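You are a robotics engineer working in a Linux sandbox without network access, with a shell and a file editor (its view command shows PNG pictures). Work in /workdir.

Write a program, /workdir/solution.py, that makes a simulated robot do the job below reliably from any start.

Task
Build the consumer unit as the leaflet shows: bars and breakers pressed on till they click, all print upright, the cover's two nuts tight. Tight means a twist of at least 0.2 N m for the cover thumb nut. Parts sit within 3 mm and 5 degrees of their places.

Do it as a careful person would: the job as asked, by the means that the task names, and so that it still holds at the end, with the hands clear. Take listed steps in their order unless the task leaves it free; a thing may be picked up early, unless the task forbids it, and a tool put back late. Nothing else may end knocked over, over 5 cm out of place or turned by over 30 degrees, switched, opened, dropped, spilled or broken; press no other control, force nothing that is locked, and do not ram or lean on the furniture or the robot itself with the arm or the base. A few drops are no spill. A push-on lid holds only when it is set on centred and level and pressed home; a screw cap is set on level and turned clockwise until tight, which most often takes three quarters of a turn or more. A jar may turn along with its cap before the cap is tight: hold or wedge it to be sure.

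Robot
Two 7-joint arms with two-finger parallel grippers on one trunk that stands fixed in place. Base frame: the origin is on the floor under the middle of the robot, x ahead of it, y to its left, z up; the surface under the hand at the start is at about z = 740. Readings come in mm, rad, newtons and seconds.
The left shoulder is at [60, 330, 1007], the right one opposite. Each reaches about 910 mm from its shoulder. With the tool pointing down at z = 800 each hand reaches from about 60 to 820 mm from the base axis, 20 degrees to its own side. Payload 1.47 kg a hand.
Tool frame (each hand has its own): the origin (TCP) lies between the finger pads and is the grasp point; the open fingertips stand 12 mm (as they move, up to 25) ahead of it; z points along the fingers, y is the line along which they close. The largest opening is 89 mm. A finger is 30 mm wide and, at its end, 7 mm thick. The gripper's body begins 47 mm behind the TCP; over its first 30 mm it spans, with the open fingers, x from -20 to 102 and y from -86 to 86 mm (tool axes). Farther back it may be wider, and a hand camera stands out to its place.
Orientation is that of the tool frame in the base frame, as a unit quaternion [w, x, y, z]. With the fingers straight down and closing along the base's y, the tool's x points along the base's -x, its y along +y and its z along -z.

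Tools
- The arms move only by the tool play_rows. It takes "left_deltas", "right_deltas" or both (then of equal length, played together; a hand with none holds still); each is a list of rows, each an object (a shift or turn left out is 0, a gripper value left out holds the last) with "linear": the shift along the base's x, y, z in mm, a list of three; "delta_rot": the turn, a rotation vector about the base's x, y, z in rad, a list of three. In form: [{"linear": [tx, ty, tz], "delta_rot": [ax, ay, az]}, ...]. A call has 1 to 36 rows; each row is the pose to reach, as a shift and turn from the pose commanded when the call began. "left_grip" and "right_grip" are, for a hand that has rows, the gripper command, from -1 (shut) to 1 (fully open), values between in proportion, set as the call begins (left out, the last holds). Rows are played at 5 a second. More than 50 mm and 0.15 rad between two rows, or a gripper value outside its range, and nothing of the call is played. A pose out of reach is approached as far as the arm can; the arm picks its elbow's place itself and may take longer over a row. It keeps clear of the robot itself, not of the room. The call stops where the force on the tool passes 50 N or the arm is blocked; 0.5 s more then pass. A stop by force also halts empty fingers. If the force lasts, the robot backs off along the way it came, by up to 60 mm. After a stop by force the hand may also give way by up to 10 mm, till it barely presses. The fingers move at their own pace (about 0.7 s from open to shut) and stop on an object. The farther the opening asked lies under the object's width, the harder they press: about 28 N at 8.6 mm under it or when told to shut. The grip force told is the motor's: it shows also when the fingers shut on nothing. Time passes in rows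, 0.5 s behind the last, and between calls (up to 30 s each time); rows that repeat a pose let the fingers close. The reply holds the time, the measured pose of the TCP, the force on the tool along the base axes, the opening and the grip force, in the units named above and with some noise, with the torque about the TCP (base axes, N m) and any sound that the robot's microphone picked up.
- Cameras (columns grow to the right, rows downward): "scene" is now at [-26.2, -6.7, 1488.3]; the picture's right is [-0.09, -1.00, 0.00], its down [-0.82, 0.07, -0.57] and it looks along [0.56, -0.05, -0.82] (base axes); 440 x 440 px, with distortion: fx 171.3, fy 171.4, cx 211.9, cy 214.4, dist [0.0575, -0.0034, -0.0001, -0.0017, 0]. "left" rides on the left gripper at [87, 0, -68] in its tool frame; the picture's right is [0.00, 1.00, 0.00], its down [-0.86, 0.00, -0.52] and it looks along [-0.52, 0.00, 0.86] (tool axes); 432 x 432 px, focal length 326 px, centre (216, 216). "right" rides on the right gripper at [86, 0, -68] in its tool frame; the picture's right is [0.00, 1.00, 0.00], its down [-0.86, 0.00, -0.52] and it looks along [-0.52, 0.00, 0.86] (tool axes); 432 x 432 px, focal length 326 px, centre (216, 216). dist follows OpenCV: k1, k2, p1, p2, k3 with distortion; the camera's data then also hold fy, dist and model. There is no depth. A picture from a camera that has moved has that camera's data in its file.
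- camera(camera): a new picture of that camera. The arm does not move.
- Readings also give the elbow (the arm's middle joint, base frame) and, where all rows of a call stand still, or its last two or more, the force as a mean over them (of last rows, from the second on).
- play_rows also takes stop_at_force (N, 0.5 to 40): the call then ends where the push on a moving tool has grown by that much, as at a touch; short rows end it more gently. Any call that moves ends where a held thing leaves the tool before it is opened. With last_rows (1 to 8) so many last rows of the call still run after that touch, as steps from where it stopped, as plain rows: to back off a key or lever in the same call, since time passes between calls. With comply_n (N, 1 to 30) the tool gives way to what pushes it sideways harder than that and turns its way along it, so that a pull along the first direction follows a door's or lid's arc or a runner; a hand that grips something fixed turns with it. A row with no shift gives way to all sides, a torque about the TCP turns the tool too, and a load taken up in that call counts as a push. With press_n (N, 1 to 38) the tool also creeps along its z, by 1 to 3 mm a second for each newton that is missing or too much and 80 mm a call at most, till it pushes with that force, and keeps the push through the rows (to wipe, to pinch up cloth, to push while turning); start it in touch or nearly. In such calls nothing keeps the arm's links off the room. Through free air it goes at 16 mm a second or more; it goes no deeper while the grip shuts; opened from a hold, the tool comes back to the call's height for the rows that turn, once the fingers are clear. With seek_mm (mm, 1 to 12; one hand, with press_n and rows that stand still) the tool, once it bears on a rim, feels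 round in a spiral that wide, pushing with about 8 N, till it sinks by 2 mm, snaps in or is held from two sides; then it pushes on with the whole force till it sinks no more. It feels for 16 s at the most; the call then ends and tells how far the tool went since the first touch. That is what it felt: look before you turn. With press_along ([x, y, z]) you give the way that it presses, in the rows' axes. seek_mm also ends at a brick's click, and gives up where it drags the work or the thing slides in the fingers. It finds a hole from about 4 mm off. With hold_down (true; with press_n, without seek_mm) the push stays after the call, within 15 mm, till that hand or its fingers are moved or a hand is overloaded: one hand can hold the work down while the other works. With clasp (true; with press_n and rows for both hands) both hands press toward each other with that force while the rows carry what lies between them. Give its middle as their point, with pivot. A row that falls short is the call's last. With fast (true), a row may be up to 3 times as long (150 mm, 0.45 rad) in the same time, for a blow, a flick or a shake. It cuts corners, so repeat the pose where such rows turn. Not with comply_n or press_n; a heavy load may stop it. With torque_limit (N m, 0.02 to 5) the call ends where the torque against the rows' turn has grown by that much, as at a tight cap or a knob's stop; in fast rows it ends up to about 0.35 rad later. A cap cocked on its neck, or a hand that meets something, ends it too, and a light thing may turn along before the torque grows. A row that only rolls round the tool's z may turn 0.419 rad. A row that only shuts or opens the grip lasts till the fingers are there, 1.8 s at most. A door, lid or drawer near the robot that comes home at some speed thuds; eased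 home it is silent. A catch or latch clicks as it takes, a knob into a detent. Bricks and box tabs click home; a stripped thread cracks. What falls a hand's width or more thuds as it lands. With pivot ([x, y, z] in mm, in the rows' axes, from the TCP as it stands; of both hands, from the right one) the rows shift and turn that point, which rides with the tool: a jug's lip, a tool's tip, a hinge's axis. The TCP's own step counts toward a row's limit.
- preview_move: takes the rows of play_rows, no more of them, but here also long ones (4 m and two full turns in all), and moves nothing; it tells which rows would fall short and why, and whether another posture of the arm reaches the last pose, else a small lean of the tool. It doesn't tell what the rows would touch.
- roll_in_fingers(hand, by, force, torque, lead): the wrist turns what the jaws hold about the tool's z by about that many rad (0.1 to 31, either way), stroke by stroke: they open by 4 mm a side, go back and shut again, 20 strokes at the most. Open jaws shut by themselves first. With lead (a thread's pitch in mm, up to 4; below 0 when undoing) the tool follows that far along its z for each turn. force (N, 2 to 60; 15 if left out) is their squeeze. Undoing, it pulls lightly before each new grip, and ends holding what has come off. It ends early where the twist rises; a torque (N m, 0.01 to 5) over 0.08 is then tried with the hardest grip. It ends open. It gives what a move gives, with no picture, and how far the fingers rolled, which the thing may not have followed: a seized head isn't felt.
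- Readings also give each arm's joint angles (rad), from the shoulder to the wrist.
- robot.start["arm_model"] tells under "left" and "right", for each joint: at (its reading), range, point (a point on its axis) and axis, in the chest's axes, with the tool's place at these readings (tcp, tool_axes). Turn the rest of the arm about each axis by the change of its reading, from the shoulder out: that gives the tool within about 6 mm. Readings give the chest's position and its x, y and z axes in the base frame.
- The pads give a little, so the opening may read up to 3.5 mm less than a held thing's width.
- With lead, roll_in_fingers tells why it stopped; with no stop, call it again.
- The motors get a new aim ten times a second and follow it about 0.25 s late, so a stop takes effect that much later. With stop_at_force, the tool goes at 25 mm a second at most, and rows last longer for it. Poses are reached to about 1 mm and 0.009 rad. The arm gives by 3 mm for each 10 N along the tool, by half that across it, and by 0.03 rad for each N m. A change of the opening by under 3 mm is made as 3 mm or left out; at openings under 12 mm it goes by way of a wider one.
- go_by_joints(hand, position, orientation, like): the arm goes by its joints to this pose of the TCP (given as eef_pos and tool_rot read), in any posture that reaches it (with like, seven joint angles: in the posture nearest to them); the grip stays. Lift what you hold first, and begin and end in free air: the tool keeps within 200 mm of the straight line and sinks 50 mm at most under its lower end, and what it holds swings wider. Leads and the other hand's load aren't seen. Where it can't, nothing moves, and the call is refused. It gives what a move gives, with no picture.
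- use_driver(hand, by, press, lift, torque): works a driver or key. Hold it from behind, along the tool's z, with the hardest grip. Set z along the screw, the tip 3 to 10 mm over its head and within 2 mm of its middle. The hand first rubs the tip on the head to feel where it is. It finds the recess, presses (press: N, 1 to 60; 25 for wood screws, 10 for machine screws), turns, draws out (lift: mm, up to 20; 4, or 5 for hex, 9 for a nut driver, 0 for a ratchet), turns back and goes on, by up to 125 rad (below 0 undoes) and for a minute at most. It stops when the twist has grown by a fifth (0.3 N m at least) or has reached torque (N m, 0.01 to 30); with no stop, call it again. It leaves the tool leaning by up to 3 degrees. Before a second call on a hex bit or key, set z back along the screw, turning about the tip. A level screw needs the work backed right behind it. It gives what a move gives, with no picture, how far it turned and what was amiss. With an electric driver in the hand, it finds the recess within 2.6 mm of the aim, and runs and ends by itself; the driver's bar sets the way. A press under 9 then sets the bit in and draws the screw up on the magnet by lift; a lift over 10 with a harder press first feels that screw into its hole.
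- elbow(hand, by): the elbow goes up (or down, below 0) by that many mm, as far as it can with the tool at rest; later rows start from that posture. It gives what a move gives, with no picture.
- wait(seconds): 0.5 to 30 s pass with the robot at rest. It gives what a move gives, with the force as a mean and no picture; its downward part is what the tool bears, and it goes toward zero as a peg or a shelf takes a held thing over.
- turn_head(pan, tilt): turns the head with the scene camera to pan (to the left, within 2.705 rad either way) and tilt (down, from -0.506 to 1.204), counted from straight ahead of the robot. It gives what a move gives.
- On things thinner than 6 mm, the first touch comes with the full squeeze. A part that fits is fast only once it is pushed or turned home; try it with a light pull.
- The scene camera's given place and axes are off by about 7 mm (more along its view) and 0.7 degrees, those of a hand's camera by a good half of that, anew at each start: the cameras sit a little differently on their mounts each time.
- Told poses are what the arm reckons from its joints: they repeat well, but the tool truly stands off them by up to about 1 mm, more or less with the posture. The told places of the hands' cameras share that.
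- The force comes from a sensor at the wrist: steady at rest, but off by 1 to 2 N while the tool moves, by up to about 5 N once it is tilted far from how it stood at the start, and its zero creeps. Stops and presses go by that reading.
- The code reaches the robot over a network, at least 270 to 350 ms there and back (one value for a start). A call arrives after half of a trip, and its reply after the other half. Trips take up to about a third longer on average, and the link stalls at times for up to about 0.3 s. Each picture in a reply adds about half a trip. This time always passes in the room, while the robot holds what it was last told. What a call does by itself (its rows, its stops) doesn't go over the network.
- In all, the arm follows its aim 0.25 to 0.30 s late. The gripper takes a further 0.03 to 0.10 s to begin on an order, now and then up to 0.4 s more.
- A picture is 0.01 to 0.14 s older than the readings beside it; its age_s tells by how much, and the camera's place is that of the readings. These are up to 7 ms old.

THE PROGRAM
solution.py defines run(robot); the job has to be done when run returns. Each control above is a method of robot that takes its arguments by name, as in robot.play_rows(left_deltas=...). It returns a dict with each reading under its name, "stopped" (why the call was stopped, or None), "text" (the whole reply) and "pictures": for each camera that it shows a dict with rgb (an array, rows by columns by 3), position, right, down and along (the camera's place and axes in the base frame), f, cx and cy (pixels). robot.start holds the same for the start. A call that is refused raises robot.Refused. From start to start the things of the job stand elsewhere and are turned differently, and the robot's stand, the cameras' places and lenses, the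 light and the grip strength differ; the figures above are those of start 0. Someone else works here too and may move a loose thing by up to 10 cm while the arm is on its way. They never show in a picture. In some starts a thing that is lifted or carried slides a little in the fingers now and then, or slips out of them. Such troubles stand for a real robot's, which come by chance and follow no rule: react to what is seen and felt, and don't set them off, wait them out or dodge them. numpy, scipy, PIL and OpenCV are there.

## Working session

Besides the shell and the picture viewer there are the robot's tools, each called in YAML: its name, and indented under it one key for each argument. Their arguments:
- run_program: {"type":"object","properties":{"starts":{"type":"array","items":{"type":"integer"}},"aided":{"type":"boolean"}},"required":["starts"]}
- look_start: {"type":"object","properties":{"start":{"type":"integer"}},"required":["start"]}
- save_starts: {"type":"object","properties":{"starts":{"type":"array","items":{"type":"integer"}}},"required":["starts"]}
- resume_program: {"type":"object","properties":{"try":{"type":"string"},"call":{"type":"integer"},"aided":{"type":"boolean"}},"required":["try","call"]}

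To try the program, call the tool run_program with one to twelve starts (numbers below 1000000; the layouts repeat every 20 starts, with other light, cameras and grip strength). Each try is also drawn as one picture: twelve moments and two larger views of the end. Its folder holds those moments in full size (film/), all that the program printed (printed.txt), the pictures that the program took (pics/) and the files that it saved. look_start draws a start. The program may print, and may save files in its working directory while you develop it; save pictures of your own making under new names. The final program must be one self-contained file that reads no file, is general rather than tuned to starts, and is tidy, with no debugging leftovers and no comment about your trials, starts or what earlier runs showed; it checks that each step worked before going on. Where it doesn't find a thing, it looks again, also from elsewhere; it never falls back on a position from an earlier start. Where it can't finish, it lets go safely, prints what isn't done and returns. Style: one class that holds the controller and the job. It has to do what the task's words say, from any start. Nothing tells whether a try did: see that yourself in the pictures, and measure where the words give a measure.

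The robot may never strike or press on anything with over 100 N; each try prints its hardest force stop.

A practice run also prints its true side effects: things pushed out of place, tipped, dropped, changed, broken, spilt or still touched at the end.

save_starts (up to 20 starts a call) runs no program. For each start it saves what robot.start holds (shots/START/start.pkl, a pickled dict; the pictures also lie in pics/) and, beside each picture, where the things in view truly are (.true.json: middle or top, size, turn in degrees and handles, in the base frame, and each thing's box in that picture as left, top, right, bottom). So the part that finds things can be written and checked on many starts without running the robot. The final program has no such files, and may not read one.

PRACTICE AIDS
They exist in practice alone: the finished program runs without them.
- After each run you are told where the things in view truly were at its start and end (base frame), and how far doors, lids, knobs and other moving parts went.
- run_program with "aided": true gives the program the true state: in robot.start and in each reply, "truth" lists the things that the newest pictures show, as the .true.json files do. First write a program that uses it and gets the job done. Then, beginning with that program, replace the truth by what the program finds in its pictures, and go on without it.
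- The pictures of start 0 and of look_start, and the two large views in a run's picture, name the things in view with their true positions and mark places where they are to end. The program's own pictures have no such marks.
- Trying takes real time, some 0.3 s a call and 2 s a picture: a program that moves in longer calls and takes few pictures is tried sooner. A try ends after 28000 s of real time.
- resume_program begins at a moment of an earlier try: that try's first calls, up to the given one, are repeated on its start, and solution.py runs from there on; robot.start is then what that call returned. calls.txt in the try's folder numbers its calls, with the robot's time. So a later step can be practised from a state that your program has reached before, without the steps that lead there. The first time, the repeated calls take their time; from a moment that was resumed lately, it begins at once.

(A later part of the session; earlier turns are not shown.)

```bash
cd /workdir && cat src/p7*
```

```text
    # ------------------------------------------------------------ handling the parts

    def close_on(self, hand, name, grasp, pose, first_shot, slack):
        """Glides from the stand-off to a grasp, feeling its way, and grips; notes how the part is held."""
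        tool, opening, shape = pose @ grasp.tools[0], self.width(hand), self.shape(name)
        self.glide(hand, tool @ shift(-0.9 * STAND_OFF * Z))
        self.glide(hand, tool, stop_at_force=7, step=5)
        gripped = apart(self.tool(hand), tool)[0] < 3
        if gripped:
            self.settle(hand, tool, within=1.0)
            self.open_to(hand, 0)
            gripped = self.grips(hand, grasp)
        if not gripped:
            self.open_to(hand, opening)
            self.nudge(hand, -STAND_OFF * tool[:3, 2])
            raise RuntimeError("the fingers did not get hold of it")
        shot = self.shoot(hand)
        pose = self.fit(shape, pose, [first_shot, shot], self.others(name), slack, reaches=(6, 4, 3, 2, 2))
        off = inverse(shot.tool) @ pose @ grasp.tools[0]
        pose = frame(turn(Y, turn_vector(off[:3, :3])[1]), off[:3, 3] * (1, 0, 1)) @ inverse(grasp.tools[0])
        self.held[hand] = SimpleNamespace(name=name, pose=pose, grasp=grasp, doubts=0,
                                          shape=self.traced(shape, shot.tool @ pose, shot))

    def let_go(self, hand, gap=2.5):
        """Opens the fingers a little; gives the part's name and pose."""
        held = self.held.pop(hand)
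        pose = self.tool(hand) @ held.pose
        self.open_to(hand, held.grasp.widths[0] + 2 * gap)
        return held.name, pose

    def pick(self, name):
        """Grips a part and lifts it; one that cannot be gripped where it lies is drawn aside instead."""
        plan = self.plan_pick(name)
        if not plan or len(self.missed) % 3 == 2:
            self.missed += self.missed[-1:]
            return self.drag(name)
        hand, grasp = plan
        planned, gaps = self.poses[name] @ grasp.tools, (8, 5, 2.5)
        rooms = np.array([self.finger_room(planned, grasp.widths, gap, self.solids(name), 3)[0] for gap in gaps])
        self.open_to(hand, grasp.widths[0] + 2 * gaps[np.argmax(rooms >= rooms[-1] - 0.1)])
        self.go_to(hand, self.stood_off(planned[0]), planned[0])
        shot = self.shoot(hand)
        self.recheck(shot, name)
        distance, angle = apart(self.poses[name] @ grasp.tools[0], planned[0])
        if distance > 12 or angle > 0.2 or not np.isfinite(self.hold_costs(name, grasp, self.poses[name])[0]):
            raise RuntimeError("it has to be taken in another way")
        slack, pose = self.slack(name), self.poses.pop(name)
        self.lost[name] = pose[:3, 3]
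        self.missed.append(grasp.tools[0])
        self.close_on(hand, name, grasp, pose, shot, slack)
        gripped = self.tool(hand)
        if self.nudge(hand, CARRY_HEIGHT * Z, step=5, stop_at_force=9):
            self.command("wait", seconds=1)
            if self.grips(hand, grasp):
                self.clicked.add(name)   # if it is then seen in its place, it was fast there already
            self.glide(hand, gripped, step=5, stop_at_force=9)
            self.let_go(hand)
            raise RuntimeError("it does not come up with the hand")
        del self.lost[name], self.missed[-1]
        self.track(hand)

    def drag(self, name):
        hand, tool, way = self.plan_drag(name)
        self.open_to(hand, 50)
        self.go_to(hand, self.stood_off(tool), tool)
        self.recheck(self.shoot(hand), name)
        self.lost[name] = self.poses.pop(name)[:3, 3]
        self.open_to(hand, 0)
        self.glide(hand, shift(-5 * Z) @ tool, stop_at_force=3, step=4)
        self.push(hand, 4, way, stop_at_force=12)
        self.nudge(hand, CARRY_HEIGHT * Z, step=15)

    def hand_over(self, giver, grasp, pose):
        taker, held = OTHER[giver], self.held[giver]
        self.open_to(taker, grasp.widths[0] + 12)
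        self.go_to(giver, pose @ inverse(held.pose))
        self.track(giver)
        tool = self.tool(giver) @ held.pose @ grasp.tools[0]
        self.go_to(taker, self.stood_off(tool), tool, make_way=False)
        shot = self.shoot(taker)
        seen, score, _ = self.measure(held.name, self.slid_poses(giver)[:20], [shot], IN_THE_AIR)
        if score < POOR_FIT:
            raise RuntimeError("it cannot be made out in the fingers")
        self.check_facing(held, seen, shot)
        giver_boxes = self.tool(giver) @ gripper_boxes(self.width(giver))
        if self.finger_room(seen @ grasp.tools, grasp.widths, 6, giver_boxes)[0] < 0:
            raise RuntimeError("it has slid into the way")
        self.close_on(taker, held.name, grasp, seen, shot, IN_THE_AIR)
        self.let_go(giver, gap=5)
        self.nudge(giver, -STAND_OFF * self.tool(giver)[:3, 2])
        self.track(taker)

    def put_down(self, hand):
        """Lays the held part on bare table, to be found there anew."""
        tool = self.plan_put_down(hand) @ inverse(self.held[hand].pose)
        self.go_to(hand, shift(CARRY_HEIGHT * Z) @ tool, tool)
        self.glide(hand, shift(-10 * Z) @ tool, stop_at_force=3, step=4)
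        name, pose = self.let_go(hand, gap=4)
        self.lost[name] = pose[:3, 3]
        self.nudge(hand, CARRY_HEIGHT * Z)

    def pass_on(self, hand):
        """Takes a held part to its place, or to the other hand, or back to the table."""
        name, grasp = self.held[hand].name, self.held_grasp(hand)
        costs, meeting = self.seat_costs(hand, name, grasp)[:, 0], [np.inf]
        if name in BARS + MODULES and costs.min() > HAND_OVER_COST + 3:
            meeting = self.plan_hand_over(hand, name, grasp, np.zeros(1))
        if self.held[hand].doubts > 2:
            self.put_down(hand)
        elif meeting[0] + 1 < costs.min():
            self.hand_over(hand, *meeting[2:])
        elif np.isfinite(costs.min()):
            self.seat(hand, self.seats(name)[costs.argmin()])
        else:
            self.put_down(hand)

    # ------------------------------------------------------------ building

    def seat(self, hand, seat):
        """Lowers the held part to its place, steered by pictures of it and the base, and leaves it there."""
        held = self.held[hand]
        name, shape = held.name, self.shape(held.name)
        entry, aside = shape.entry * Z, -3 * X * (name in MODULES)

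        def goal(offset=0 * Z):
            return self.poses["base"] @ shift(offset) @ seat @ inverse(held.pose)

        def look():
            self.recheck(self.track(hand), "base")
            if not np.isfinite(self.hold_costs(name, self.held_grasp(hand), self.poses["base"] @ seat, True)[0]):
                raise RuntimeError("it has slid too far in the fingers")

        def height():
            return self.tool(hand)[2, 3] - goal()[2, 3]

        self.go_to(hand, self.over_seat(name, goal(aside)), goal())
        look()
        self.settle(hand, self.over_seat(name, goal(aside)), held.pose[:3, 3], within=1.2)
        if self.glide(hand, goal(aside + entry), stop_at_force=7, step=5):
            raise RuntimeError("it met something on its way down")
        look()
        self.settle(hand, goal(entry), held.pose[:3, 3])
        self.clicked.discard(name)
        self.glide(hand, goal(-2 * Z), stop_at_force=4, step=3)
        newtons, low_enough = (10, 6.5) if name in BARS + MODULES else (4, 2.5)
        self.push(hand, newtons, comply_n=1.5)
        for reach in (1.2, 1.8, 2.6):
            if height() > low_enough:
                self.wiggle(hand, 4, reach, 1 / max(shape.radius, 80), self.tool(hand)[:3, :3] @ held.pose[:3, 3])
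                self.push(hand, newtons, comply_n=1.5)
        down = height() < low_enough
        self.push(hand, 1, comply_n=1.5)
        if not down:
            raise RuntimeError("it does not go down to its place")
        if KINDS[name].shape == "double" and name not in self.clicked:
            self.lean(hand)
        self.let_go(hand)
        self.placed[name] = seat
        self.glide(hand, self.over_seat(name, self.tool(hand)), step=15)

    def lean(self, hand):
        """Leans a wide module on what stands beside it, since it would not keep its balance on the clip."""
        along, across = self.poses["base"][:3, :2].T
        foot = self.tool(hand)[:3, :3] @ self.held[hand].pose[:3, 3]
        self.push(hand, 1, 1.2 * along, swing=0.02 * across, comply_n=4, pivot=foot.tolist())

    def push(self, hand, newtons, way=(0, 0, 0), **options):
        """Presses straight down with a force while the tool shifts sideways."""
        return self.nudge(hand, way, step=0.7, hold=5, press_n=newtons, press_along=[0, 0, -1], **options)

    def wiggle(self, hand, newtons, reach, twist=0.0, pivot=(0, 0, 0)):
        """Moves the tool to and fro while it presses down, so that a part goes in where it fits."""
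        waves = reach * np.sin(np.outer(np.arange(1, 37) * np.pi / 18, (3, 4, 5)))
        rows = [{"linear": [x, y, 0], "delta_rot": [0, 0, twist * arc]} for x, y, arc in waves.tolist()]
        return self.command("play_rows", **{hand + "_deltas": rows}, press_n=newtons, press_along=[0, 0, -1],
                            pivot=[float(v) for v in pivot])

    def press_till_click(self, hand, name, tool):
        """Presses harder and harder, and steers against the arm's give so that the part stays upright."""
        at_rest, drift, steered = self.force(hand), np.zeros(3), np.zeros(3)
        self.glide(hand, shift(-2 * Z) @ tool, stop_at_force=4, step=3)
        for newtons in (6, 10, 14, 18, 22, 26, 30, 34, 38):
            miss = (tool[:3, 3] - self.tool(hand)[:3, 3] + GIVE * (self.force(hand) - at_rest)) * (1, 1, 0)
            drift += 0.4 * miss * (newtons > 6)
            steered += miss + drift
            stopped = self.push(hand, newtons, miss + drift)
            if stopped or name in self.clicked:
                break
        for reach in (1.2, 2.2):
            if not stopped and name not in self.clicked:
                stopped = self.wiggle(hand, newtons, reach)
        if not stopped and name not in self.clicked:
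            stopped = self.nudge(hand, 0.15 * steered - 4 * Z, step=0.5, hold=2)
        for share in (2 / 3, 1 / 3, 0.05):
            if not stopped:
                stopped = self.push(hand, max(share * newtons, 1), -steered / 3)

    def inspect(self, hand, name):
        """Raises unless a part is seen to stand in its place."""
        shot = self.shoot(hand)
        self.recheck(shot, "base")
        if not self.stands(name, self.placed[name], [shot], fast=name in self.clicked and name in BARS + MODULES):
            self.clicked.discard(name)
            self.lost[name] = (self.poses["base"] @ self.placed.pop(name))[:3, 3]
            raise RuntimeError("it does not stand in its place")

    def hover(self, choices, rise, name):
        """Takes a hand over the handiest of some series of tool poses at a part, given in the base's frame."""
        plans = []
        for hand, (index, tools) in itertools.product(HANDS, enumerate(self.poses["base"] @ choices)):
            cost, postures = self.reach(hand, tools, shift(rise * Z) @ tools)
            room = clearance(tools[:, None] @ gripper_boxes(NUT_WIDTH + 6), self.obstacles("base", name)).min()
            lean = 1 + tools[0, 2, 2]
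            plans.append((cost.mean() + 2 * np.ptp(postures[:, 6]) + 80 * lean + 100 * (room < 3), hand, index))
        _, hand, index = min(plans)
        tool = self.poses["base"] @ choices[index, 0]
        self.go_to(hand, shift(rise * Z) @ tool, tool)
        return hand, index

    def press_home(self, name):
        """Presses on a part with the shut fingers, beside its toggle, till it clicks."""
        top = KINDS[name].seat + ((0, 3, 62) if name in MODULES else (0, 0, 27))
        upright = frame(turn(Z, [0, np.pi]) @ turn(X, np.pi), top + finger_tip(0) * Z)
        leans = [spin(axis, lean, top) for axis in [X] + [Y] * (name in BARS) for lean in (-0.25, -0.12, 0.12, 0.25)]
        presses = np.concatenate([upright] + [lean @ upright for lean in leans])
        rise = max(CARRY_HEIGHT - top[2], 45)
        hand, index = self.hover(presses[:, None], rise, name)
        self.open_to(hand, 50)
        self.inspect(hand, name)
        if name not in self.clicked:
            tool = self.poses["base"] @ presses[index]
            self.open_to(hand, 0)
            self.settle(hand, shift(20 * Z) @ tool, within=0.8)
            self.press_till_click(hand, name, tool)
            self.nudge(hand, rise * Z, step=15)
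            self.open_to(hand, 50)
            self.inspect(hand, name)
        if name not in self.clicked:
            self.poses[name] = self.poses["base"] @ self.placed.pop(name)
            raise RuntimeError("it does not click")

    def fasten(self, name):
        """Makes a part fast that stands in its place."""
        if name in NUTS:
            self.tighten(name)
        elif name == "cover":
            self.inspect(min(HANDS, key=lambda hand: apart(self.tool(hand), self.poses["base"])[0]), name)
        else:
            self.press_home(name)
        del self.placed[name]
        self.count_as_done(name)
        self.missed, self.unsure = [], name == MODULES[-1]

    def count_as_done(self, name, done=True):
        """Adds a part to the base's model, or takes it out again."""
        self.done = [part for part in PARTS if (done if part == name else part in self.done)]
        self.shapes["base"] = base_shape([
            (KINDS[part].paint if material == "paint" else material, shift(KINDS[part].seat) @ b)
            for part in self.done if part not in NUTS for material, b in self.shape(part).parts])

    def tighten(self, name):
        """Turns a nut down its stud in short strokes, with the fingers set off to clear the modules."""
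        stud = KINDS[name].seat * (1, 1, 0) + (RIM + 9.5 + finger_tip(NUT_WIDTH)) * Z
        holds = frame(turn(Z, [0, np.pi]) @ turn(X, np.pi), stud + 10 * np.sign(stud[0]) * X)
        hand, index = self.hover(spin(Z, [0, STROKE / 2, -STROKE / 2], stud) @ holds[:, None], 50, name)
        self.open_to(hand, NUT_WIDTH + 5)
        self.inspect(hand, name)
        middle, axis = self.poses["base"] @ holds[index], place(inverse(holds[index]), stud)

        def stroke(angle, sink, opening, **options):
            """Sets the fingers, then turns about the stud to an angle from the middle."""
            now = self.tool(hand)[:3, :3]
            swing = (angle + angle_about(Z, now[:, 1], middle[:3, 1])) * Z
            return self.nudge(hand, -sink * Z, swing, delay=3, pivot=(now @ axis).tolist(),
                              **self.grip(hand, opening), **options)

        def twist():
            lever = self.tool(hand)[:3, :3] @ axis / 1000
            return self.state[hand + "_wrist_torque"][2] - np.cross(lever, self.force(hand))[2]

        def final_twist():
            """Turns on in small steps, and gives the most twist that the nut holds at rest."""
            slack, most = twist(), 0.0
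            for angle in STROKE / 2 - 0.04 * np.arange(1, 20):
                if most < 1.2 * TIGHT:
                    stroke(angle, 0, 0, hold=2)
                    most = max(most, twist() - slack)
            return most

        self.settle(hand, shift(50 * Z) @ middle, within=0.8)
        if self.glide(hand, middle, stop_at_force=7, step=5):
            raise RuntimeError("the fingers met something")
        snug, held = False, 0.0
        for count in range(45):
            stroke(STROKE / 2, -0.8 * (count > 0 and not snug), NUT_WIDTH + 5, fast=True, roll=0.35)
            if snug:
                held, snug = final_twist(), False
            else:
                snug = bool(stroke(-STROKE / 2, 0.8, 0, torque_limit=0.8 * TIGHT, roll=0.14))
            if held > TIGHT:
                break
        stroke(0, 0, NUT_WIDTH + 5)
        self.nudge(hand, 30 * Z, step=15)
        lift = finger_tip(0) - finger_tip(NUT_WIDTH) + 6.5
        top = self.feel(hand, self.poses["base"] @ shift(lift * Z) @ holds[index])
        if held <= TIGHT or top > self.table + RIM + 3 + NUT_HEIGHT + 1.5:
            raise RuntimeError("it does not turn down tight")
        print(f"The {name} is tight at {held:.2f} N m.")

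    def feel(self, hand, tool):
        """The height at which the shut fingers touch something on their way down to a pose."""
        start = self.tool(hand)
        self.open_to(hand, 0)
        self.glide(hand, tool, stop_at_force=4, step=3)
        height = self.tool(hand)[2, 3] - finger_tip(0)
        self.glide(hand, shift(20 * Z) @ start, step=15)
        return height

    def back_off(self):
        """Lifts the hands clear of the things on the table."""
        for hand in HANDS:
            rise = self.table + CARRY_HEIGHT - lowest(self.tool(hand) @ self.hand_boxes(hand))
            if rise > 10:
                self.nudge(hand, rise * Z, step=15)

    def next_part(self):
        return next((name for name in PARTS if name not in self.done), None)

    def advance(self):
        """Takes the next step of the job."""
        name = self.next_part()
        if not self.calibrated:
            return self.explore()
        for needed in ["base"] + [name] * (not self.held and name not in self.placed):
            if needed not in self.poses:
                self.lost.setdefault(needed, None)
        if self.lost:
            self.search()
        elif self.held:
            self.pass_on(next(iter(self.held)))
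        elif self.unsure:
            self.look_over()
        elif name in self.placed:
            self.fasten(name)
        else:
            self.pick(name)

    def recover(self, troubles):
        """Gets clear after a step has failed; after several, everything is to be looked over."""
        if len(self.held) == 2:
            self.let_go(next(iter(self.held)), gap=5)
        for held in self.held.values():
            held.doubts += 1
        self.unsure = troubles % 3 == 0 or self.unsure and bool(self.held)
        self.back_off()

    def install(self):
        """Works on the next part till it is fast; gives what went wrong if it cannot."""
        name, troubles = self.next_part(), []
        for _ in range(60):
            try:
                self.advance()
            except Exception as trouble:
                troubles.append(str(trouble))
                    self.recover(len(troubles))
            if name in self.done:
                return None
            if len(troubles) > 12 or sum("not found" in trouble for trouble in troubles) > 2:
                break
        return troubles[-1] if troubles else "it never came to its place"

    def withdraw(self):
        """Lays down whatever is still held and takes both hands away."""
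        for hand in list(self.held):
            with contextlib.suppress(RuntimeError, self.robot.Refused):
                self.put_down(hand)
        for hand in HANDS:
            with contextlib.suppress(RuntimeError, self.robot.Refused):
                self.park(hand)

    def build(self):
        trouble = None
        while self.next_part() and not trouble:
            trouble = self.install()
        self.withdraw()
        if trouble:
            left = ", ".join(name for name in PARTS if name not in self.done)
            print(f"Stopped at the {self.next_part()}: {trouble}. Not done: {left}.")


def run(robot):
    Builder(robot).build()
```

```bash
cd /workdir && cat dev/hooks.py dev/hooks2.py dev/hooks3.py dev/dg.sh dev/off.py dev/sh.py dev/tr.py
```

```text
# ================= development hooks (not part of the final program) =================
import os as _os, pickle as _pickle, time as _time, traceback as _tb, sys as _sys
_LOG = None
def log(*a):
    global _LOG
    if _LOG is None: _LOG = open('log.txt', 'w', buffering=1)
    _LOG.write(' '.join(np.array2string(x, precision=2, suppress_small=True, max_line_width=250) if isinstance(x, np.ndarray) else ('%.3f' % x if isinstance(x, float) else str(x)) for x in a) + '\n')
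def pose6(p): return np.r_[p[:3, 3], np.degrees(turn_vector(p[:3, :3]))]
class _Proxy:
    def __init__(s, robot):
        s._r = robot; s.start = robot.start; s.Refused = robot.Refused; s.n = 0; s.truth = None; s.t = 0
    def __getattr__(s, name):
        f = getattr(s._r, name)
        def g(**kw):
            s.n += 1
            try: r = f(**kw)
            except s.Refused as e:
                log('  #%d' % s.n, name, 'REFUSED', str(e)[:200]); raise
            if 'truth' in r: s.truth = r['truth']
            if name == 'wait' and kw['seconds'] == 0.5: s.t = r['time_s']
            elif name != 'camera':
                h = kw.get('hand') or ('left' if 'left_deltas' in kw else 'right')
                d = ''
                if name == 'play_rows':
                    rows = kw[h + '_deltas']; d = '%dx %s %s' % (len(rows), np.round(rows[-1]['linear'], 1), np.round(rows[-1]['delta_rot'], 3))
                    d += ' ' + ' '.join('%s=%s' % (k, v if isinstance(v, bool) else np.round(v, 2)) for k, v in kw.items() if not k.endswith('_deltas'))
                ex = [l for l in r['text'].split('\n') if l and not l.startswith(('left_', 'right_', 'chest', 'head', 'time_s', 'left joints', 'right joints', 'truth'))]
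                s.t = r['time_s']
                if 'like' in kw and abs(np.array(kw['like']) - r[h + '_joint angles']).max() > 0.45: log('TROUBLE posture', np.array(kw['like']))
                log('  #%d t%.0f' % (s.n, r['time_s']), h[0], name[:4], d, '->', r[h + '_eef_pos'], 'F', r.get(h + '_mean force') or r[h + '_force'], 'T', r[h + '_wrist_torque'], 'w', r[h + '_width'], r[h + '_joint angles'] if name != 'play_rows' else '', ' | '.join(ex)[:300])
            return r
        return g
def _wrap(name, after=None, before=None):
    f = getattr(Builder, name, None)
    if f is None: return
    def g(self, *a, **k):
        if before: before(self, *a, **k)
        t = _time.process_time()
        try: r = f(self, *a, **k)
        finally: pass
        if after: after(self, r, _time.process_time() - t, *a, **k)
        return r
    setattr(Builder, name, g)
def snapshot(self):
    return {k: v for k, v in self.__dict__.items() if k not in ('robot', 'shapes', 'surveys')}
def _shot(self, shot, t, hand):
    _os.makedirs('rec', exist_ok=True)
    shot.n = self.robot.n
    d = dict(vars(shot)); d['rgb'] = d['rgb'].astype(np.uint8)
    st = snapshot(self); st['state'] = {k: v for k, v in st['state'].items() if k != 'pictures'}
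    _pickle.dump((d, st, self.robot.truth), open('rec/%04d.pkl' % shot.n, 'wb'))
    log('  #%d shot' % shot.n, hand)
_wrap('shoot', _shot)
_wrap('calibrate', lambda s, r, t, *a: log('calibrated cpu', t, 'table', s.table, 'base', pose6(s.poses['base']), 'L', pose6(inverse(CAMERA)@s.mount['left']), s.gains['left'], 'R', pose6(inverse(CAMERA)@s.mount['right']), s.gains['right']))
_wrap('detect', lambda s, r, t, names, shots, *a, **k: log('detect cpu', t, [x.n for x in shots], 'missing', [n for n in names if n not in s.poses], {n: np.round(pose6(s.poses[n])[:3]).tolist() for n in names if n in s.poses}))
exec(open('/workdir/dev/hooks2.py').read())
def run(robot):
    p = _Proxy(robot); t = _time.time()
    try:
        dev_run(p)
    except Exception:
        log(_tb.format_exc()); print(_tb.format_exc()[-600:])
    log('END sim %.0f real %.0f cpu %.0f calls %d' % (p.t, _time.time() - t, _time.process_time(), p.n))
def _measured(s, r, t, name, guesses, shots, slack, *a, **k):
    g = guesses[0]; d = inverse(g) @ r[0]
    if name == s._want or len(guesses) > 1 or r[1] < 0.4 and r[2] > 0.3 or name == 'base' or slack != NEAR_TABLE or np.linalg.norm(d[:3, 3]) > 2: log('    measure', name, len(guesses), 'score', float(r[1]), 'share', float(r[2]), 'moved', pose6(d), *(['cpu', t] if t > 0.3 else []))
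_wrap('measure', _measured)
Builder._want = None
def _begin(kind):
    def f(s, *a, **k):
        _os.makedirs('snap', exist_ok=True)
        st = snapshot(s); st['state'] = None
        _pickle.dump(st, open('snap/%04d.pkl' % s.robot.n, 'wb'))
        log('==', kind, '@%d' % s.robot.n, *[x for x in a if isinstance(x, str)], [h.name for h in s.held.values()])
    return f
for _n in ('pick', 'pass_on', 'search', 'fasten', 'explore', 'withdraw', 'look_over'): _wrap(_n, before=_begin(_n))
for _n in ('seat', 'hand_over', 'put_down', 'wiggle', 'drag', 'look_for', 'survey'): _wrap(_n, before=lambda s, *a, _n=_n, **k: log(' --', _n, *[x for x in a if isinstance(x, str)], *([a[1][:3, 3]] if _n == 'press' else [])))
def _planned(s, r, t, name):
    if not r: return log('    plan NONE')
    g = r[1]; T = s.poses[name] @ g.tools[0]
    log('    plan', r[0], 'w', float(g.widths[0]), 'lean', float(np.degrees(np.arccos(np.clip(-T[2, 2], -1, 1)))), 'tip', place(g.tools[0], finger_tip(g.widths[0]) * Z), 'cpu', t)
_wrap('plan_pick', _planned)
_wrap('fasten', lambda s, r, t, name: log('DONE', name, 't', float(s.robot.t)))
_wrap('close_on', lambda s, r, t, hand, name, grasp, *a: log('    gripped off', pose6(s.held[hand].pose @ grasp.tools[0]), 'traced', len(s.held[hand].shape.edges)))
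def _track(f):
    def g(s, hand):
        old = s.held[hand].pose; shot = f(s, hand); h = s.held[hand]
        log('    track', h.name, 'edges', float(s.judge(h.shape, shot.tool @ h.pose, [shot], s.others(h.name), [])[1]), *([] if np.allclose(old, h.pose) else ['SLID', pose6(inverse(old) @ h.pose)]))
        return shot
    return g
Builder.track = _track(Builder.track)
def _traced(name):
    f = getattr(Builder, name)
    def g(s, *a):
        try: return f(s, *a)
        except (RuntimeError, s.robot.Refused) as e: log('TROUBLE', name, str(e)[:150]); raise
        except Exception: log('TROUBLE BUG', _tb.format_exc()); raise
    setattr(Builder, name, g)
_traced('advance'); _traced('recover')
_wrap('press_till_click', lambda s, r, t, hand, name, tool: log('    pressed', name, name in s.clicked))
_wrap('detect_tumbled', lambda s, r, t, name, *a: log('    tumbled', name, 'cpu', t, pose6(s.poses[name]) if name in s.poses else 'NOT FOUND'))
def restore(p, run, n):
    """a Builder in the state that a run's newest snapshot up to call n holds"""
    import glob
    start = p.start; p.start = _pickle.load(open('/workdir/shots/0/start.pkl', 'rb'))
    b = Builder(p); p.start = start
    f = [f for f in sorted(glob.glob('/workdir/runs/%s/snap/*.pkl' % run)) if int(f[-8:-4]) <= n][-1]
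    b.__dict__.update(_pickle.load(open(f, 'rb'))); b.state = start; p.n = n
    for h in b.held.values(): h.doubts = getattr(h, 'doubts', 0)
    if not isinstance(b.placed, dict): b.placed = {}; b.calibrated = True
    done, b.done = b.done, []
    for d in done: b.count_as_done(d)
    if not isinstance(b.clicked, set): b.clicked = set(); b.unsure = False
    b.__dict__.setdefault('ruled_out', [])
    return b
def dev_run(p):
    Builder(p).build()
if _os.path.exists('/workdir/dev/hooks3.py'): exec(open('/workdir/dev/hooks3.py').read())
# chaos: drop parts on their way to the seat, to practise the recovery
def dev_run(p):
    b = Builder(p); rng = np.random.default_rng(int(abs(p.start['left_eef_pos'][0]) * 10)); dropped = set()
    chosen = set(rng.choice(BARS, 1)) | set(rng.choice(MODULES, 1)) | set(rng.choice(NUTS, 1)) | ({'cover'} if rng.random() < 0.4 else set())
    seat = Builder.seat
    def chaos(self, hand, where):
        held = self.held[hand]; name = held.name
        if name in chosen and name not in dropped:
            dropped.add(name)
            goal = self.poses['base'] @ where @ inverse(held.pose); over = self.over_seat(name, goal)
            posture = self.reach(hand, goal[None], over[None])[1][0]; u = rng.uniform(0.55, 1.0)
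            self.park(OTHER[hand]); route = [self.joints(hand)] + self.route(hand, posture)
            for via in route[1:-1]: self.swing(hand, via)
            self.swing(hand, route[-2] + u * (route[-1] - route[-2]))
            log('TROUBLE CHAOS drop', name, 'u %.2f' % u, 'at', place(inverse(self.poses['base']) @ self.tool(hand) @ held.pose, self.shape(name).centre).round())
            self.open_to(hand, min(held.grasp.widths[0] + 12, FULL_OPENING)); self.open_to(hand, 0)
            self.command('wait', seconds=1)
        return seat(self, hand, where)
    Builder.seat = chaos
    b.build()
#!/bin/sh
# dg.sh run start from to : log digest without plain moves
awk -v a=$3 -v b=$4 '{if(match($0,/#[0-9]+|@[0-9]+/)){n=substr($0,RSTART+1,RLENGTH-1)+0}} n>=a&&n<=b' /workdir/runs/$1_start$2/log.txt | grep -v -E "^  #[0-9]+ (t|shot)" | grep -v -E "${X:-measure (leaflet|base)|detect cpu}" | cut -c1-${W:-150}
"""offline access to the program's code and to recorded runs"""
import os; os.environ['OMP_NUM_THREADS']=os.environ['OPENBLAS_NUM_THREADS']='1'
import sys,pickle,glob,time
sys.path.insert(0,'/workdir/dev')
from mont import mont
exec(compile(''.join(open(f).read() for f in sorted(glob.glob('/workdir/src/p*.py'))),'/workdir/solution.py','exec'))
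np.set_printoptions(precision=2,suppress=True,linewidth=200)
def pose6(p): return np.r_[p[:3, 3], np.degrees(turn_vector(p[:3, :3]))]
log=lambda *a:None
_B=None
def builder(s=0):
    global _B
    r=SimpleNamespace(start=pickle.load(open(f'/workdir/shots/{s}/start.pkl','rb')),Refused=KeyError)
    b=Builder(r)
    if _B: b.shapes=_B.shapes
    _B=b
    return b
def rec(run,n):
    d,st,truth=pickle.load(open(f'{run}/rec/{n:04d}.pkl','rb')); d['rgb']=d['rgb'].astype('f4')
    if 'told' in d:
        d['tool']=d['told']@inverse(CAMERA); st['mount']={h:CAMERA@m for h,m in st['mount'].items()}
    return SimpleNamespace(**d),st,truth
def recs(run): return [int(os.path.basename(f)[:-4]) for f in sorted(glob.glob(run+'/rec/*.pkl'))]
def rundir(s): return sorted(glob.glob(f'/workdir/runs/*_start{s}'))[-1]
def overlay(b,shot,items,s=2):
    im=cv2.resize(shot.rgb.astype(np.uint8)[:,:,::-1].copy(),None,fx=s,fy=s,interpolation=cv2.INTER_CUBIC)
    if not items: return im
    sol=np.concatenate([p@sh.boxes for sh,p in items])
    for sh,p in items:
        P=place(p,sh.edges); P=P[b.in_sight(shot,P,sol)]
        for u in b.project(shot,P)[0]: cv2.circle(im,tuple(int(v) for v in ((u+.5)*s-.5)*16),12,(255,0,255),-1,cv2.LINE_AA,4)
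    return im
def items(b):
    it=[(b.shape(n),p) for n,p in b.poses.items()]
    return it+[(b.shape(v.name),b.tool(h)@v.pose) for h,v in b.held.items()]
"""sh.py run n1 n2 ... : shots with the state's model (as it was after the step) drawn over them"""
from off import *
b=builder(); run=sys.argv[1]; run=run if '/' in run else rundir(int(run)); ims=[]; ns=recs(run)
raw=os.environ.get('RAW'); S=float(os.environ.get('S',1.5))
for n in map(int,sys.argv[2:]):
    shot,st,truth=rec(run,n); b.__dict__.update(st); done=list(b.done); b.done=[]; b.shapes['base']=base_shape()
    for d in done: b.count_as_done(d)
    ims.append(overlay(b,shot,[] if raw else items(b),S))
mont(ims,'/tmp/m.png',int(os.environ.get('C',3)),1,labels=sys.argv[2:])
"""tr.py run n... : truth of the parts relative to the true base at shots (n<0: the last)"""
from off import *
run=sys.argv[1]; run='/workdir/runs/'+run if '_' in run else rundir(int(run))
for n in map(int,sys.argv[2:]):
    n=recs(run)[n] if n<0 else n
    shot,st,truth=rec(run,n); base=[t for t in truth if 'unit base' in t['name']][0]
    B=frame(turn(Z,np.radians(base['yaw'])),base['centre'][:2]+[740])
    print(n,'base',base['centre'],base['yaw'],'; '.join('%s %s t%d'%(t['name'].split()[0] if 'unit' not in t['name'] else 'cover',np.round(place(inverse(B),t['centre']),1).tolist(),t['tilt']) for t in truth if t is not base and length(np.array(t['centre'])-base['centre'])<130))
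```

```bash
cd /workdir && W=170 dev/dg.sh 028 121 380 520 | head -70
```

```text
== fasten @384 neutral bar []
    measure neutral bar 4 score 0.861 share 0.966 moved [ 1.44  0.02 -0.79 -0.82 -1.17  0.07]
    pressed neutral bar True
    measure neutral bar 4 score 0.862 share 0.966 moved [ 0.52 -0.29 -1.08 -0.5  -0.01 -0.02]
DONE neutral bar t 733.100
== pick @401 main switch []
    plan left w 80.000 lean 0.000 tip [-12.23   0.     6.5 ] cpu 1.472
    gripped off [-0.32  0.    0.13  0.   -0.11  0.  ] traced 74
    track main switch edges 0.810
== pass_on @413 left ['main switch']
 -- hand_over left
    track main switch edges 0.831
    measure main switch 20 score 0.758 share 0.927 moved [-0.45 -0.43 -2.26 -1.16  0.41  0.6 ]
    gripped off [-0.53  0.    0.56  0.    1.05  0.  ] traced 168
    track main switch edges 0.938
== pass_on @430 right ['main switch']
 -- seat right
    track main switch edges 0.776
    track main switch edges 0.829
 -- wiggle right
== fasten @449 main switch []
    measure main switch 4 score 0.715 share 0.919 moved [-4.01 -0.3  -2.1  -0.76 -0.66 -0.07]
 -- wiggle right
 -- wiggle right
    pressed main switch False
    measure main switch 4 score 0.713 share 0.919 moved [-4.32 -0.53 -1.74 -0.81 -0.64  0.  ]
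TROUBLE advance it does not stand in its place
== search @475 []
 -- look_for main switch
    measure main switch 4 score 0.726 share 0.986 moved [-3.52 -0.79 -0.53 -0.92 -0.32 -0.47]
    measure fridge breaker 1 score 0.276 share 0.352 moved [-0.   -1.26 -1.2  -0.1  -0.    0.  ]
== fasten @486 main switch []
    measure main switch 4 score 0.694 share 0.919 moved [-4.29 -0.63 -1.61 -1.17 -0.47  0.17]
TROUBLE advance it does not stand in its place
== search @492 []
 -- look_for main switch
    measure main switch 4 score 0.758 share 0.986 moved [-3.94 -0.29 -0.63 -0.57 -0.19 -0.32]
    measure fridge breaker 1 score 0.280 share 0.385 moved [-0.    0.58 -0.66  0.45 -0.    0.  ]
== fasten @505 main switch []
    measure main switch 4 score 0.682 share 0.919 moved [-4.16 -0.63 -1.65 -1.19 -0.59  0.12]
```

```bash
cd /workdir/dev && sed -n '/== pass_on @430/,/== search @475/p' ../runs/028_start121/log.txt | cut -c1-230; python tr.py 028_start121 447 453 475 490 -1; ls ../runs/028_start121/rec | tr '\n' ' ' | cut -c1-1500
```

```text
== pass_on @430 right ['main switch']
 -- seat right
  #431 t786 l go_b  -> [359.4, 470.3, 1039.4] F [-0.1, 1.0, -0.2] T [-0.14, -0.03, -0.01] w 88.900 [-0.23, -0.517, -0.162, 2.307, -0.084, 1.344, 0.147] 
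  #432 t789 r go_b  -> [569.2, 61.0, 869.7] F [0.0, 0.1, -1.0] T [0.03, -0.03, 0.01] w 80.300 [0.703, 0.422, -0.051, 2.054, -0.031, 0.068, 0.119] 
  #433 t791 r go_b  -> [589.3, -86.6, 935.4] F [-0.2, -0.1, -3.1] T [0.01, -0.01, 0.01] w 80.300 [0.475, 0.407, -0.091, 1.6, 0.134, 1.143, 0.164] 
  #434 t792 r go_b  -> [601.9, -100.7, 876.9] F [-0.4, 0.1, -3.4] T [-0.03, -0.02, 0.02] w 80.300 [0.487, 0.494, -0.106, 1.637, 0.063, 1.03, 0.155] 
  #436 shot right
    track main switch edges 0.776
    measure base 1 score 0.857 share 0.434 moved [-0.49  0.11  0.05  0.   -0.   -0.12]
  #437 t798 r play 12x [ -0.3   0.3 -59.6] [-0.002  0.002  0.   ] stop_at_force=7 -> [601.4, -100.2, 816.7] F [0.1, 0.2, -2.8] T [-0.03, 0.04, 0.02] w 80.300  
  #439 shot right
    track main switch edges 0.829
    measure base 1 score 0.781 share 0.249 moved [-0.09 -0.18  0.    0.    0.    0.02]
  #440 t802 r play 2x [2.8 0.5 0.3] [-0.002  0.002  0.   ]  -> [604.6, -99.6, 817.2] F [0.4, 0.3, -2.9] T [-0.04, 0.07, 0.02] w 80.300  
  #441 t803 r play 2x [-0.2 -0.   0. ] [ 0.006 -0.007  0.   ]  -> [604.3, -99.6, 817.4] F [0.0, 0.2, -2.7] T [-0.03, 0.01, 0.03] w 80.300  
  #442 t805 r play 10x [  0.   -0.1 -27.2] [-0.002 -0.     0.   ] stop_at_force=4 -> [604.1, -99.5, 810.2] F [0.3, 0.5, -2.4] T [-0.08, 0.05, 0.03] w 80.300  stopped in row 5 (right hand): the force on the tool changed by as much 
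  #443 t807 r play 6x [0. 0. 0.] [0. 0. 0.] press_n=10 press_along=[ 0  0 -1] comply_n=1.5 -> [600.7, -101.0, 799.0] F [-2.32, -0.79, 1.54] T [0.01, 0.05, 0.02] w 80.300  
 -- wiggle right
  #444 t815 r play 36x [-0. -0.  0.] [ 0.  0. -0.] press_n=4 press_along=[ 0  0 -1] pivot=[-5.300e-01 -3.000e-02 -4.488e+01] -> [600.8, -100.5, 791.5] F [-0.9, -1.4, 4.0] T [-0.13, -0.04, 0.0] w 80.100  
  #445 t817 r play 6x [0. 0. 0.] [0. 0. 0.] press_n=10 press_along=[ 0  0 -1] comply_n=1.5 -> [600.6, -100.5, 791.4] F [-2.02, -1.29, 7.08] T [-0.19, -0.1, -0.02] w 80.100  
  #446 t820 r play 6x [0. 0. 0.] [0. 0. 0.] press_n=1 press_along=[ 0  0 -1] comply_n=1.5 -> [599.2, -102.0, 791.6] F [0.4, 0.19, -0.1] T [0.05, 0.03, 0.02] w 80.100  
  #447 t822 r play 7x [ 1.2  0.2 -0. ] [-0.004  0.02   0.   ] press_n=1 press_along=[ 0  0 -1] comply_n=4 pivot=[ -0.48   0.34 -44.88] -> [601.4, -101.4, 791.7] F [0.05, 0.12, 0.06] T [-0.07, -0.06, 0.03] w 80.100  
  #448 t823 r play 1x [0. 0. 0.] [0. 0. 0.] right_grip=0.91 -> [601.6, -101.4, 791.7] F [0.04, 0.01, -1.19] T [-0.02, -0.01, 0.02] w 84.500  
  #449 t825 r play 6x [ 0.   0.  84.2] [0. 0. 0.]  -> [601.1, -101.8, 876.1] F [-0.3, 0.3, -1.1] T [-0.04, -0.01, 0.01] w 84.500  
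== fasten @449 main switch []
  #450 t827 r go_b  -> [602.9, -97.1, 879.8] F [0.0, -0.1, -1.0] T [0.02, 0.01, 0.03] w 84.500 [0.305, 0.489, 0.124, 1.641, -0.073, 1.018, 0.246] 
  #451 t828 r play 1x [0. 0. 0.] [0. 0. 0.] right_grip=0.12 -> [602.8, -97.0, 879.7] F [0.19, -0.08, -0.62] T [0.01, -0.01, 0.02] w 49.700  
  #453 shot right
    measure base 1 score 0.854 share 0.617 moved [-0.12 -0.05 -0.05 -0.    0.    0.02]
    measure main switch 4 score 0.715 share 0.919 moved [-4.01 -0.3  -2.1  -0.76 -0.66 -0.07]
  #454 t831 r play 1x [0. 0. 0.] [0. 0. 0.] right_grip=-1.0 -> [602.8, -97.0, 879.7] F [0.16, -0.1, -0.63] T [-0.01, 0.03, 0.03] w 0.000  
  #455 t833 r play 4x [  0.3   0.1 -25.4] [ 0.004  0.    -0.004]  -> [603.6, -97.0, 853.8] F [-0.1, 0.2, -0.4] T [-0.02, -0.01, 0.02] w 0.000  
  #456 t836 r play 8x [ -0.5   0.1 -21.5] [-0.006  0.001  0.006] stop_at_force=4 -> [603.6, -96.4, 833.8] F [-0.7, -0.1, 1.8] T [-0.09, 0.03, 0.01] w 0.000  
  #457 t838 r play 7x [-0.7 -0.6  0. ] [0. 0. 0.] press_n=6 press_along=[ 0  0 -1] -> [603.6, -96.4, 833.9] F [-1.69, -0.02, 5.95] T [-0.15, 0.02, 0.01] w 0.000  
  #458 t840 r play 8x [-1.3 -0.7  0. ] [0. 0. 0.] press_n=10 press_along=[ 0  0 -1] -> [603.6, -96.4, 833.9] F [-1.74, 0.46, 9.91] T [-0.18, 0.02, 0.0] w 0.000  
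  #459 t843 r play 8x [-1.6 -0.8  0. ] [0. 0. 0.] press_n=14 press_along=[ 0  0 -1] -> [603.5, -96.5, 833.9] F [0.07, 0.86, 13.83] T [-0.15, 0.04, 0.01] w 0.000  
  #460 t845 r play 8x [-1.2 -0.7  0. ] [0. 0. 0.] press_n=18 press_along=[ 0  0 -1] -> [603.5, -96.5, 833.9] F [-0.15, 0.52, 17.9] T [-0.2, 0.12, 0.04] w 0.000  
  #461 t848 r play 8x [-1.5 -0.9  0. ] [0. 0. 0.] press_n=22 press_along=[ 0  0 -1] -> [603.4, -96.5, 833.9] F [-0.08, 1.0, 21.78] T [-0.21, 0.17, 0.03] w 0.000  
  #462 t850 r play 8x [-1.5 -0.8  0. ] [0. 0. 0.] press_n=26 press_along=[ 0  0 -1] -> [603.3, -96.6, 833.9] F [1.68, 1.59, 25.62] T [-0.15, 0.23, 0.03] w 0.000  
  #463 t853 r play 7x [-0.8 -0.6  0. ] [0. 0. 0.] press_n=30 press_along=[ 0  0 -1] -> [603.2, -96.7, 833.9] F [1.3, 1.79, 30.1] T [-0.14, 0.29, 0.02] w 0.000  
  #464 t855 r play 7x [-0.7 -0.3  0. ] [0. 0. 0.] press_n=34 press_along=[ 0  0 -1] -> [603.2, -96.7, 833.9] F [-0.48, 0.98, 33.85] T [-0.19, 0.36, 0.02] w 0.000  
  #465 t857 r play 7x [-1.3 -0.5  0. ] [0. 0. 0.] press_n=38 press_along=[ 0  0 -1] -> [603.2, -96.7, 834.0] F [-0.45, 1.39, 38.06] T [-0.21, 0.45, 0.01] w 0.000  
 -- wiggle right
  #466 t866 r play 36x [-0. -0.  0.] [ 0.  0. -0.] press_n=38 press_along=[ 0  0 -1] pivot=[0. 0. 0.] -> [603.1, -96.8, 834.0] F [1.6, 2.1, 37.8] T [-0.2, 0.42, 0.02] w 0.000  
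 -- wiggle right
  #467 t874 r play 36x [-0. -0.  0.] [ 0.  0. -0.] press_n=38 press_along=[ 0  0 -1] pivot=[0. 0. 0.] -> [603.1, -96.8, 833.9] F [-1.5, 0.2, 40.7] T [-0.27, 0.56, 0.0] w 0.000  
  #468 t877 r play 11x [-1.6 -0.9 -4. ] [0. 0. 0.]  -> [603.1, -96.8, 834.0] F [-0.06, 0.64, 45.48] T [-0.31, 0.63, 0.02] w 0.000  
  #469 t880 r play 11x [ 3.5  2.  -0. ] [0. 0. 0.] press_n=25.33 press_along=[ 0  0 -1] -> [602.6, -97.1, 834.0] F [3.5, 2.39, 25.46] T [-0.2, 0.23, 0.01] w 0.000  
  #470 t883 r play 11x [ 3.5  2.  -0. ] [0. 0. 0.] press_n=12.67 press_along=[ 0  0 -1] -> [602.7, -97.0, 833.9] F [3.28, 1.72, 12.82] T [-0.12, 0.11, 0.04] w 0.000  
  #471 t886 r play 11x [ 3.5  2.  -0. ] [0. 0. 0.] press_n=1.9 press_along=[ 0  0 -1] -> [601.4, -97.0, 833.9] F [-1.02, 0.15, 2.18] T [-0.18, 0.04, 0.0] w 0.000  
    pressed main switch False
  #472 t887 r play 3x [ 0.  0. 45.] [0. 0. 0.]  -> [601.3, -97.6, 877.4] F [0.5, 0.3, -1.6] T [-0.03, 0.07, 0.02] w 0.000  
  #473 t889 r play 1x [0. 0. 0.] [0. 0. 0.] right_grip=0.12 -> [601.5, -97.4, 877.5] F [0.61, 0.16, -1.06] T [-0.02, 0.09, 0.01] w 49.700  
  #475 shot right
    measure base 1 score 0.864 share 0.615 moved [ 0.06 -0.16  0.01  0.    0.    0.01]
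    measure main switch 4 score 0.713 share 0.919 moved [-4.32 -0.53 -1.74 -0.81 -0.64  0.  ]
TROUBLE advance it does not stand in its place
== search @475 []
0004.pkl 0007.pkl 0010.pkl 0013.pkl 0017.pkl 0020.pkl 0023.pkl 0026.pkl 0029.pkl 0032.pkl 0036.pkl 0040.pkl 0044.pkl 0048.pkl 0052.pkl 0056.pkl 0060.pkl 0063.pkl 0066.pkl 0069.pkl 0073.pkl 0076.pkl 0079.pkl 0082.pkl 0086.pkl 0091.pkl 0094.pkl 0097.pkl 0100.pkl 0114.pkl 0127.pkl 0131.pkl 0136.pkl 0139.pkl 0143.pkl 0146.pkl 0159.pkl 0174.pkl 0179.pkl 0184.pkl 0187.pkl 0191.pkl 0194.pkl 0200.pkl 0204.pkl 0213.pkl 0216.pkl 0219.pkl 0224.pkl 0229.pkl 0232.pkl 0236.pkl 0239.pkl 0244.pkl 0248.pkl 0252.pkl 0260.pkl 0264.pkl 0268.pkl 0272.pkl 0275.pkl 0278.pkl 0281.pkl 0285.pkl 0288.pkl 0291.pkl 0294.pkl 0298.pkl 0301.pkl 0304.pkl 0307.pkl 0311.pkl 0314.pkl 0317.pkl 0320.pkl 0324.pkl 0327.pkl 0331.pkl 0335.pkl 0338.pkl 0341.pkl 0344.pkl 0348.pkl 0351.pkl 0354.pkl 0357.pkl 0361.pkl 0366.pkl 0369.pkl 0372.pkl 0375.pkl 0388.pkl 0401.pkl 0405.pkl 0410.pkl 0413.pkl 0417.pkl 0421.pkl 0426.pkl 0430.pkl 0436.pkl 0439.pkl 0453.pkl 0475.pkl 0479.pkl 0482.pkl 0486.pkl 0492.pkl 0498.pkl 0501.pkl 0505.pkl 0511.pkl 0531.pkl 0537.pkl 0540.pkl 0544.pkl 0549.pkl 0552.pkl 0555.pkl 0558.pkl 0562.pkl 0565.pkl 0568.pkl 0571.pkl 0575.pkl 0579.pkl 0582.pkl 0586.pkl 0590.pkl 0594.pkl 0597.pkl 0601.pkl 0605.pkl 0609.pkl 0612.pkl 0616.pkl 0621.pkl 0624.pkl 0627.pkl 0630.pkl 0634.pkl 0637.pkl 0640.pkl 0643.pkl 0647.pkl 0651.pkl 0654.pkl 0658.pkl 0662.pkl 0666.pkl 0669.pkl 0673.pkl 0677.pkl 0681.pkl 0684.pkl 0688.pkl 0693.pkl 0696.pkl 0699.pkl 0702.pkl 0706.pkl 0709.pkl 0712.pkl 0715.pkl 0719.pkl 0723.pkl 0726.pTraceback (most recent call last):
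  File "/workdir/dev/tr.py", line 6, in <module>
    shot,st,truth=rec(run,n); base=[t for t in truth if 'unit base' in t['name']][0]
                  ~~~^^^^^^^
  File "/workdir/dev/off.py", line 19, in rec
    d,st,truth=pickle.load(open(f'{run}/rec/{n:04d}.pkl','rb')); d['rgb']=d['rgb'].astype('f4')
                           ~~~~^^^^^^^^^^^^^^^^^^^^^^^^^^^^^^^
FileNotFoundError: [Errno 2] No such file or directory: '/workdir/runs/028_start121/rec/0447.pkl'
```

```bash
cd /workdir/dev && python tr.py 028_start121 436 439 453 475 492 -1; S=1.3 C=3 python sh.py ../runs/028_start121 439 453 475
```

```text
436 base [541.0, -105.0, 776.0] 12.0 neutral [-51.9, 59.1, 17.0] t0; earth [52.1, 57.4, 17.0] t0; insulated [-0.5, -55.1, 17.0] t0; main [61.5, -9.0, 128.0] t1
439 base [541.0, -105.0, 776.0] 12.0 neutral [-51.9, 59.1, 17.0] t0; earth [52.1, 57.4, 17.0] t0; insulated [-0.5, -55.1, 17.0] t0; main [61.7, -8.0, 68.0] t1
453 base [541.0, -105.0, 776.0] 12.0 neutral [-52.1, 58.1, 17.0] t0; earth [52.1, 57.4, 17.0] t0; insulated [-0.5, -55.1, 17.0] t0; main [59.5, -8.6, 42.0] t0
475 base [541.0, -105.0, 776.0] 12.0 neutral [-52.1, 58.1, 17.0] t0; earth [52.1, 57.4, 17.0] t0; insulated [-0.5, -55.1, 17.0] t0; main [58.5, -8.4, 42.0] t0
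492 base [541.0, -105.0, 776.0] 12.0 neutral [-52.1, 58.1, 17.0] t0; earth [52.1, 57.4, 17.0] t0; insulated [-0.5, -55.1, 17.0] t0; main [58.5, -8.4, 42.0] t0
791 base [541.0, -105.0, 776.0] 12.0 neutral [-52.1, 58.1, 17.0] t0; earth [52.1, 57.4, 17.0] t0; insulated [-0.5, -55.1, 17.0] t0; main [58.5, -8.4, 42.0] t0
```

View /tmp/m.png

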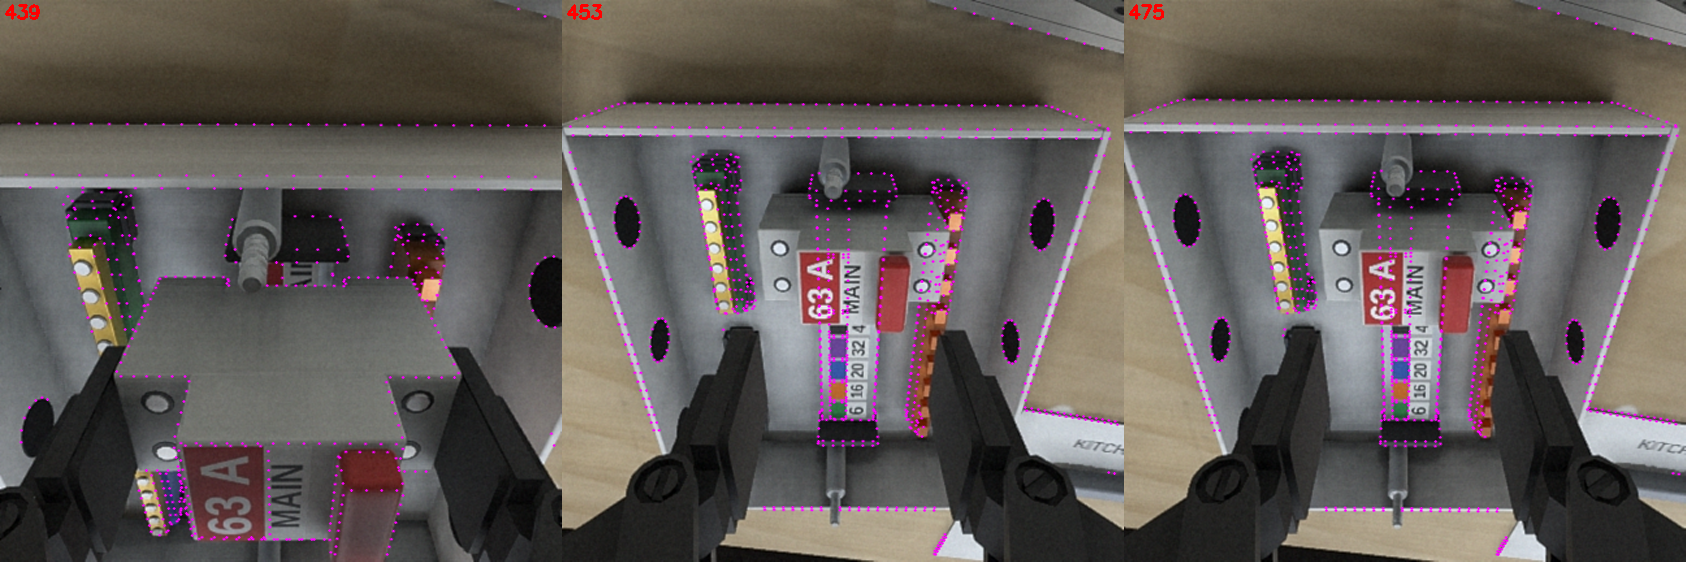

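```bash
cd /workdir && grep -n "CHAOS" runs/028_start120/log.txt; W=150 dev/dg.sh 028 120 430 600 | head -60
```

```text
165:TROUBLE CHAOS drop earth bar u 0.67 at [-51.  48. 118.]
547:TROUBLE CHAOS drop hob breaker u 0.69 at [-23.  -8. 138.]
    pressed earth leakage module True
    measure earth leakage module 4 score 0.757 share 0.690 moved [-0.24 -0.83 -1.62 -1.08 -0.25  0.49]
DONE earth leakage module t 799.300
== pick @440 hob breaker []
    plan left w 80.000 lean 0.000 tip [-3.65  0.    6.5 ] cpu 1.848
    gripped off [-0.06  0.    0.39  0.    0.11  0.  ] traced 140
    track hob breaker edges 0.807
== pass_on @452 left ['hob breaker']
 -- hand_over left
    track hob breaker edges 0.745
    measure hob breaker 20 score 0.699 share 0.913 moved [-0.32 -0.49 -1.31 -1.23  0.3   0.25]
    gripped off [-0.72  0.   -0.33  0.    0.5   0.  ] traced 101
    track hob breaker edges 0.963
== pass_on @469 right ['hob breaker']
  #471 go_by_joints REFUSED it found no way there; nothing moved
TROUBLE CHAOS drop hob breaker u 0.69 at [-23.  -8. 138.]
TROUBLE advance it slipped out of the fingers
== search @476 []
 -- look_for hob breaker
    measure hob breaker 4 score 0.400 share 0.944 moved [  0.69  -1.47   2.21  -1.06 -21.91   0.69]
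    measure oven breaker 1 score 0.714 share 0.162 moved [ 0.   -1.11 -4.04 -1.98  0.    0.  ]
    tumbled hob breaker cpu 10.850 NOT FOUND
 -- survey
 -- look_for hob breaker
    measure hob breaker 4 score 0.000 share 0.000 moved [ 0.  0.  0.  0. -0.  0.]
    tumbled hob breaker cpu 10.457 NOT FOUND
 -- survey
 -- look_for hob breaker
    measure hob breaker 4 score 0.417 share 0.159 moved [  0.19   0.77   3.63   1.27 -11.87   4.81]
    tumbled hob breaker cpu 9.537 NOT FOUND
 -- look_for hob breaker
    measure hob breaker 4 score 0.437 share 1.000 moved [  0.07  -0.59   3.7   -0.71 -20.82  -1.69]
    measure fridge breaker 1 score 0.840 share 0.856 moved [-0.   -0.99 -1.91 -0.11 -0.    0.  ]
    measure second nut 1 score 0.000 share 0.000 moved [ 1.92 -0.69  0.    0.    0.    0.  ]
    tumbled hob breaker cpu 8.245 NOT FOUND
 -- look_for hob breaker
    measure hob breaker 4 score 0.595 share 0.119 moved [-1.53  0.63  2.11  1.65  1.72  1.  ]
== fasten @585 hob breaker []
    measure hob breaker 4 score 0.472 share 0.756 moved [  2.56   0.07   1.41  -0.68 -26.36   2.73]
TROUBLE advance it does not stand in its place
== search @589 []
 -- look_for hob breaker
```

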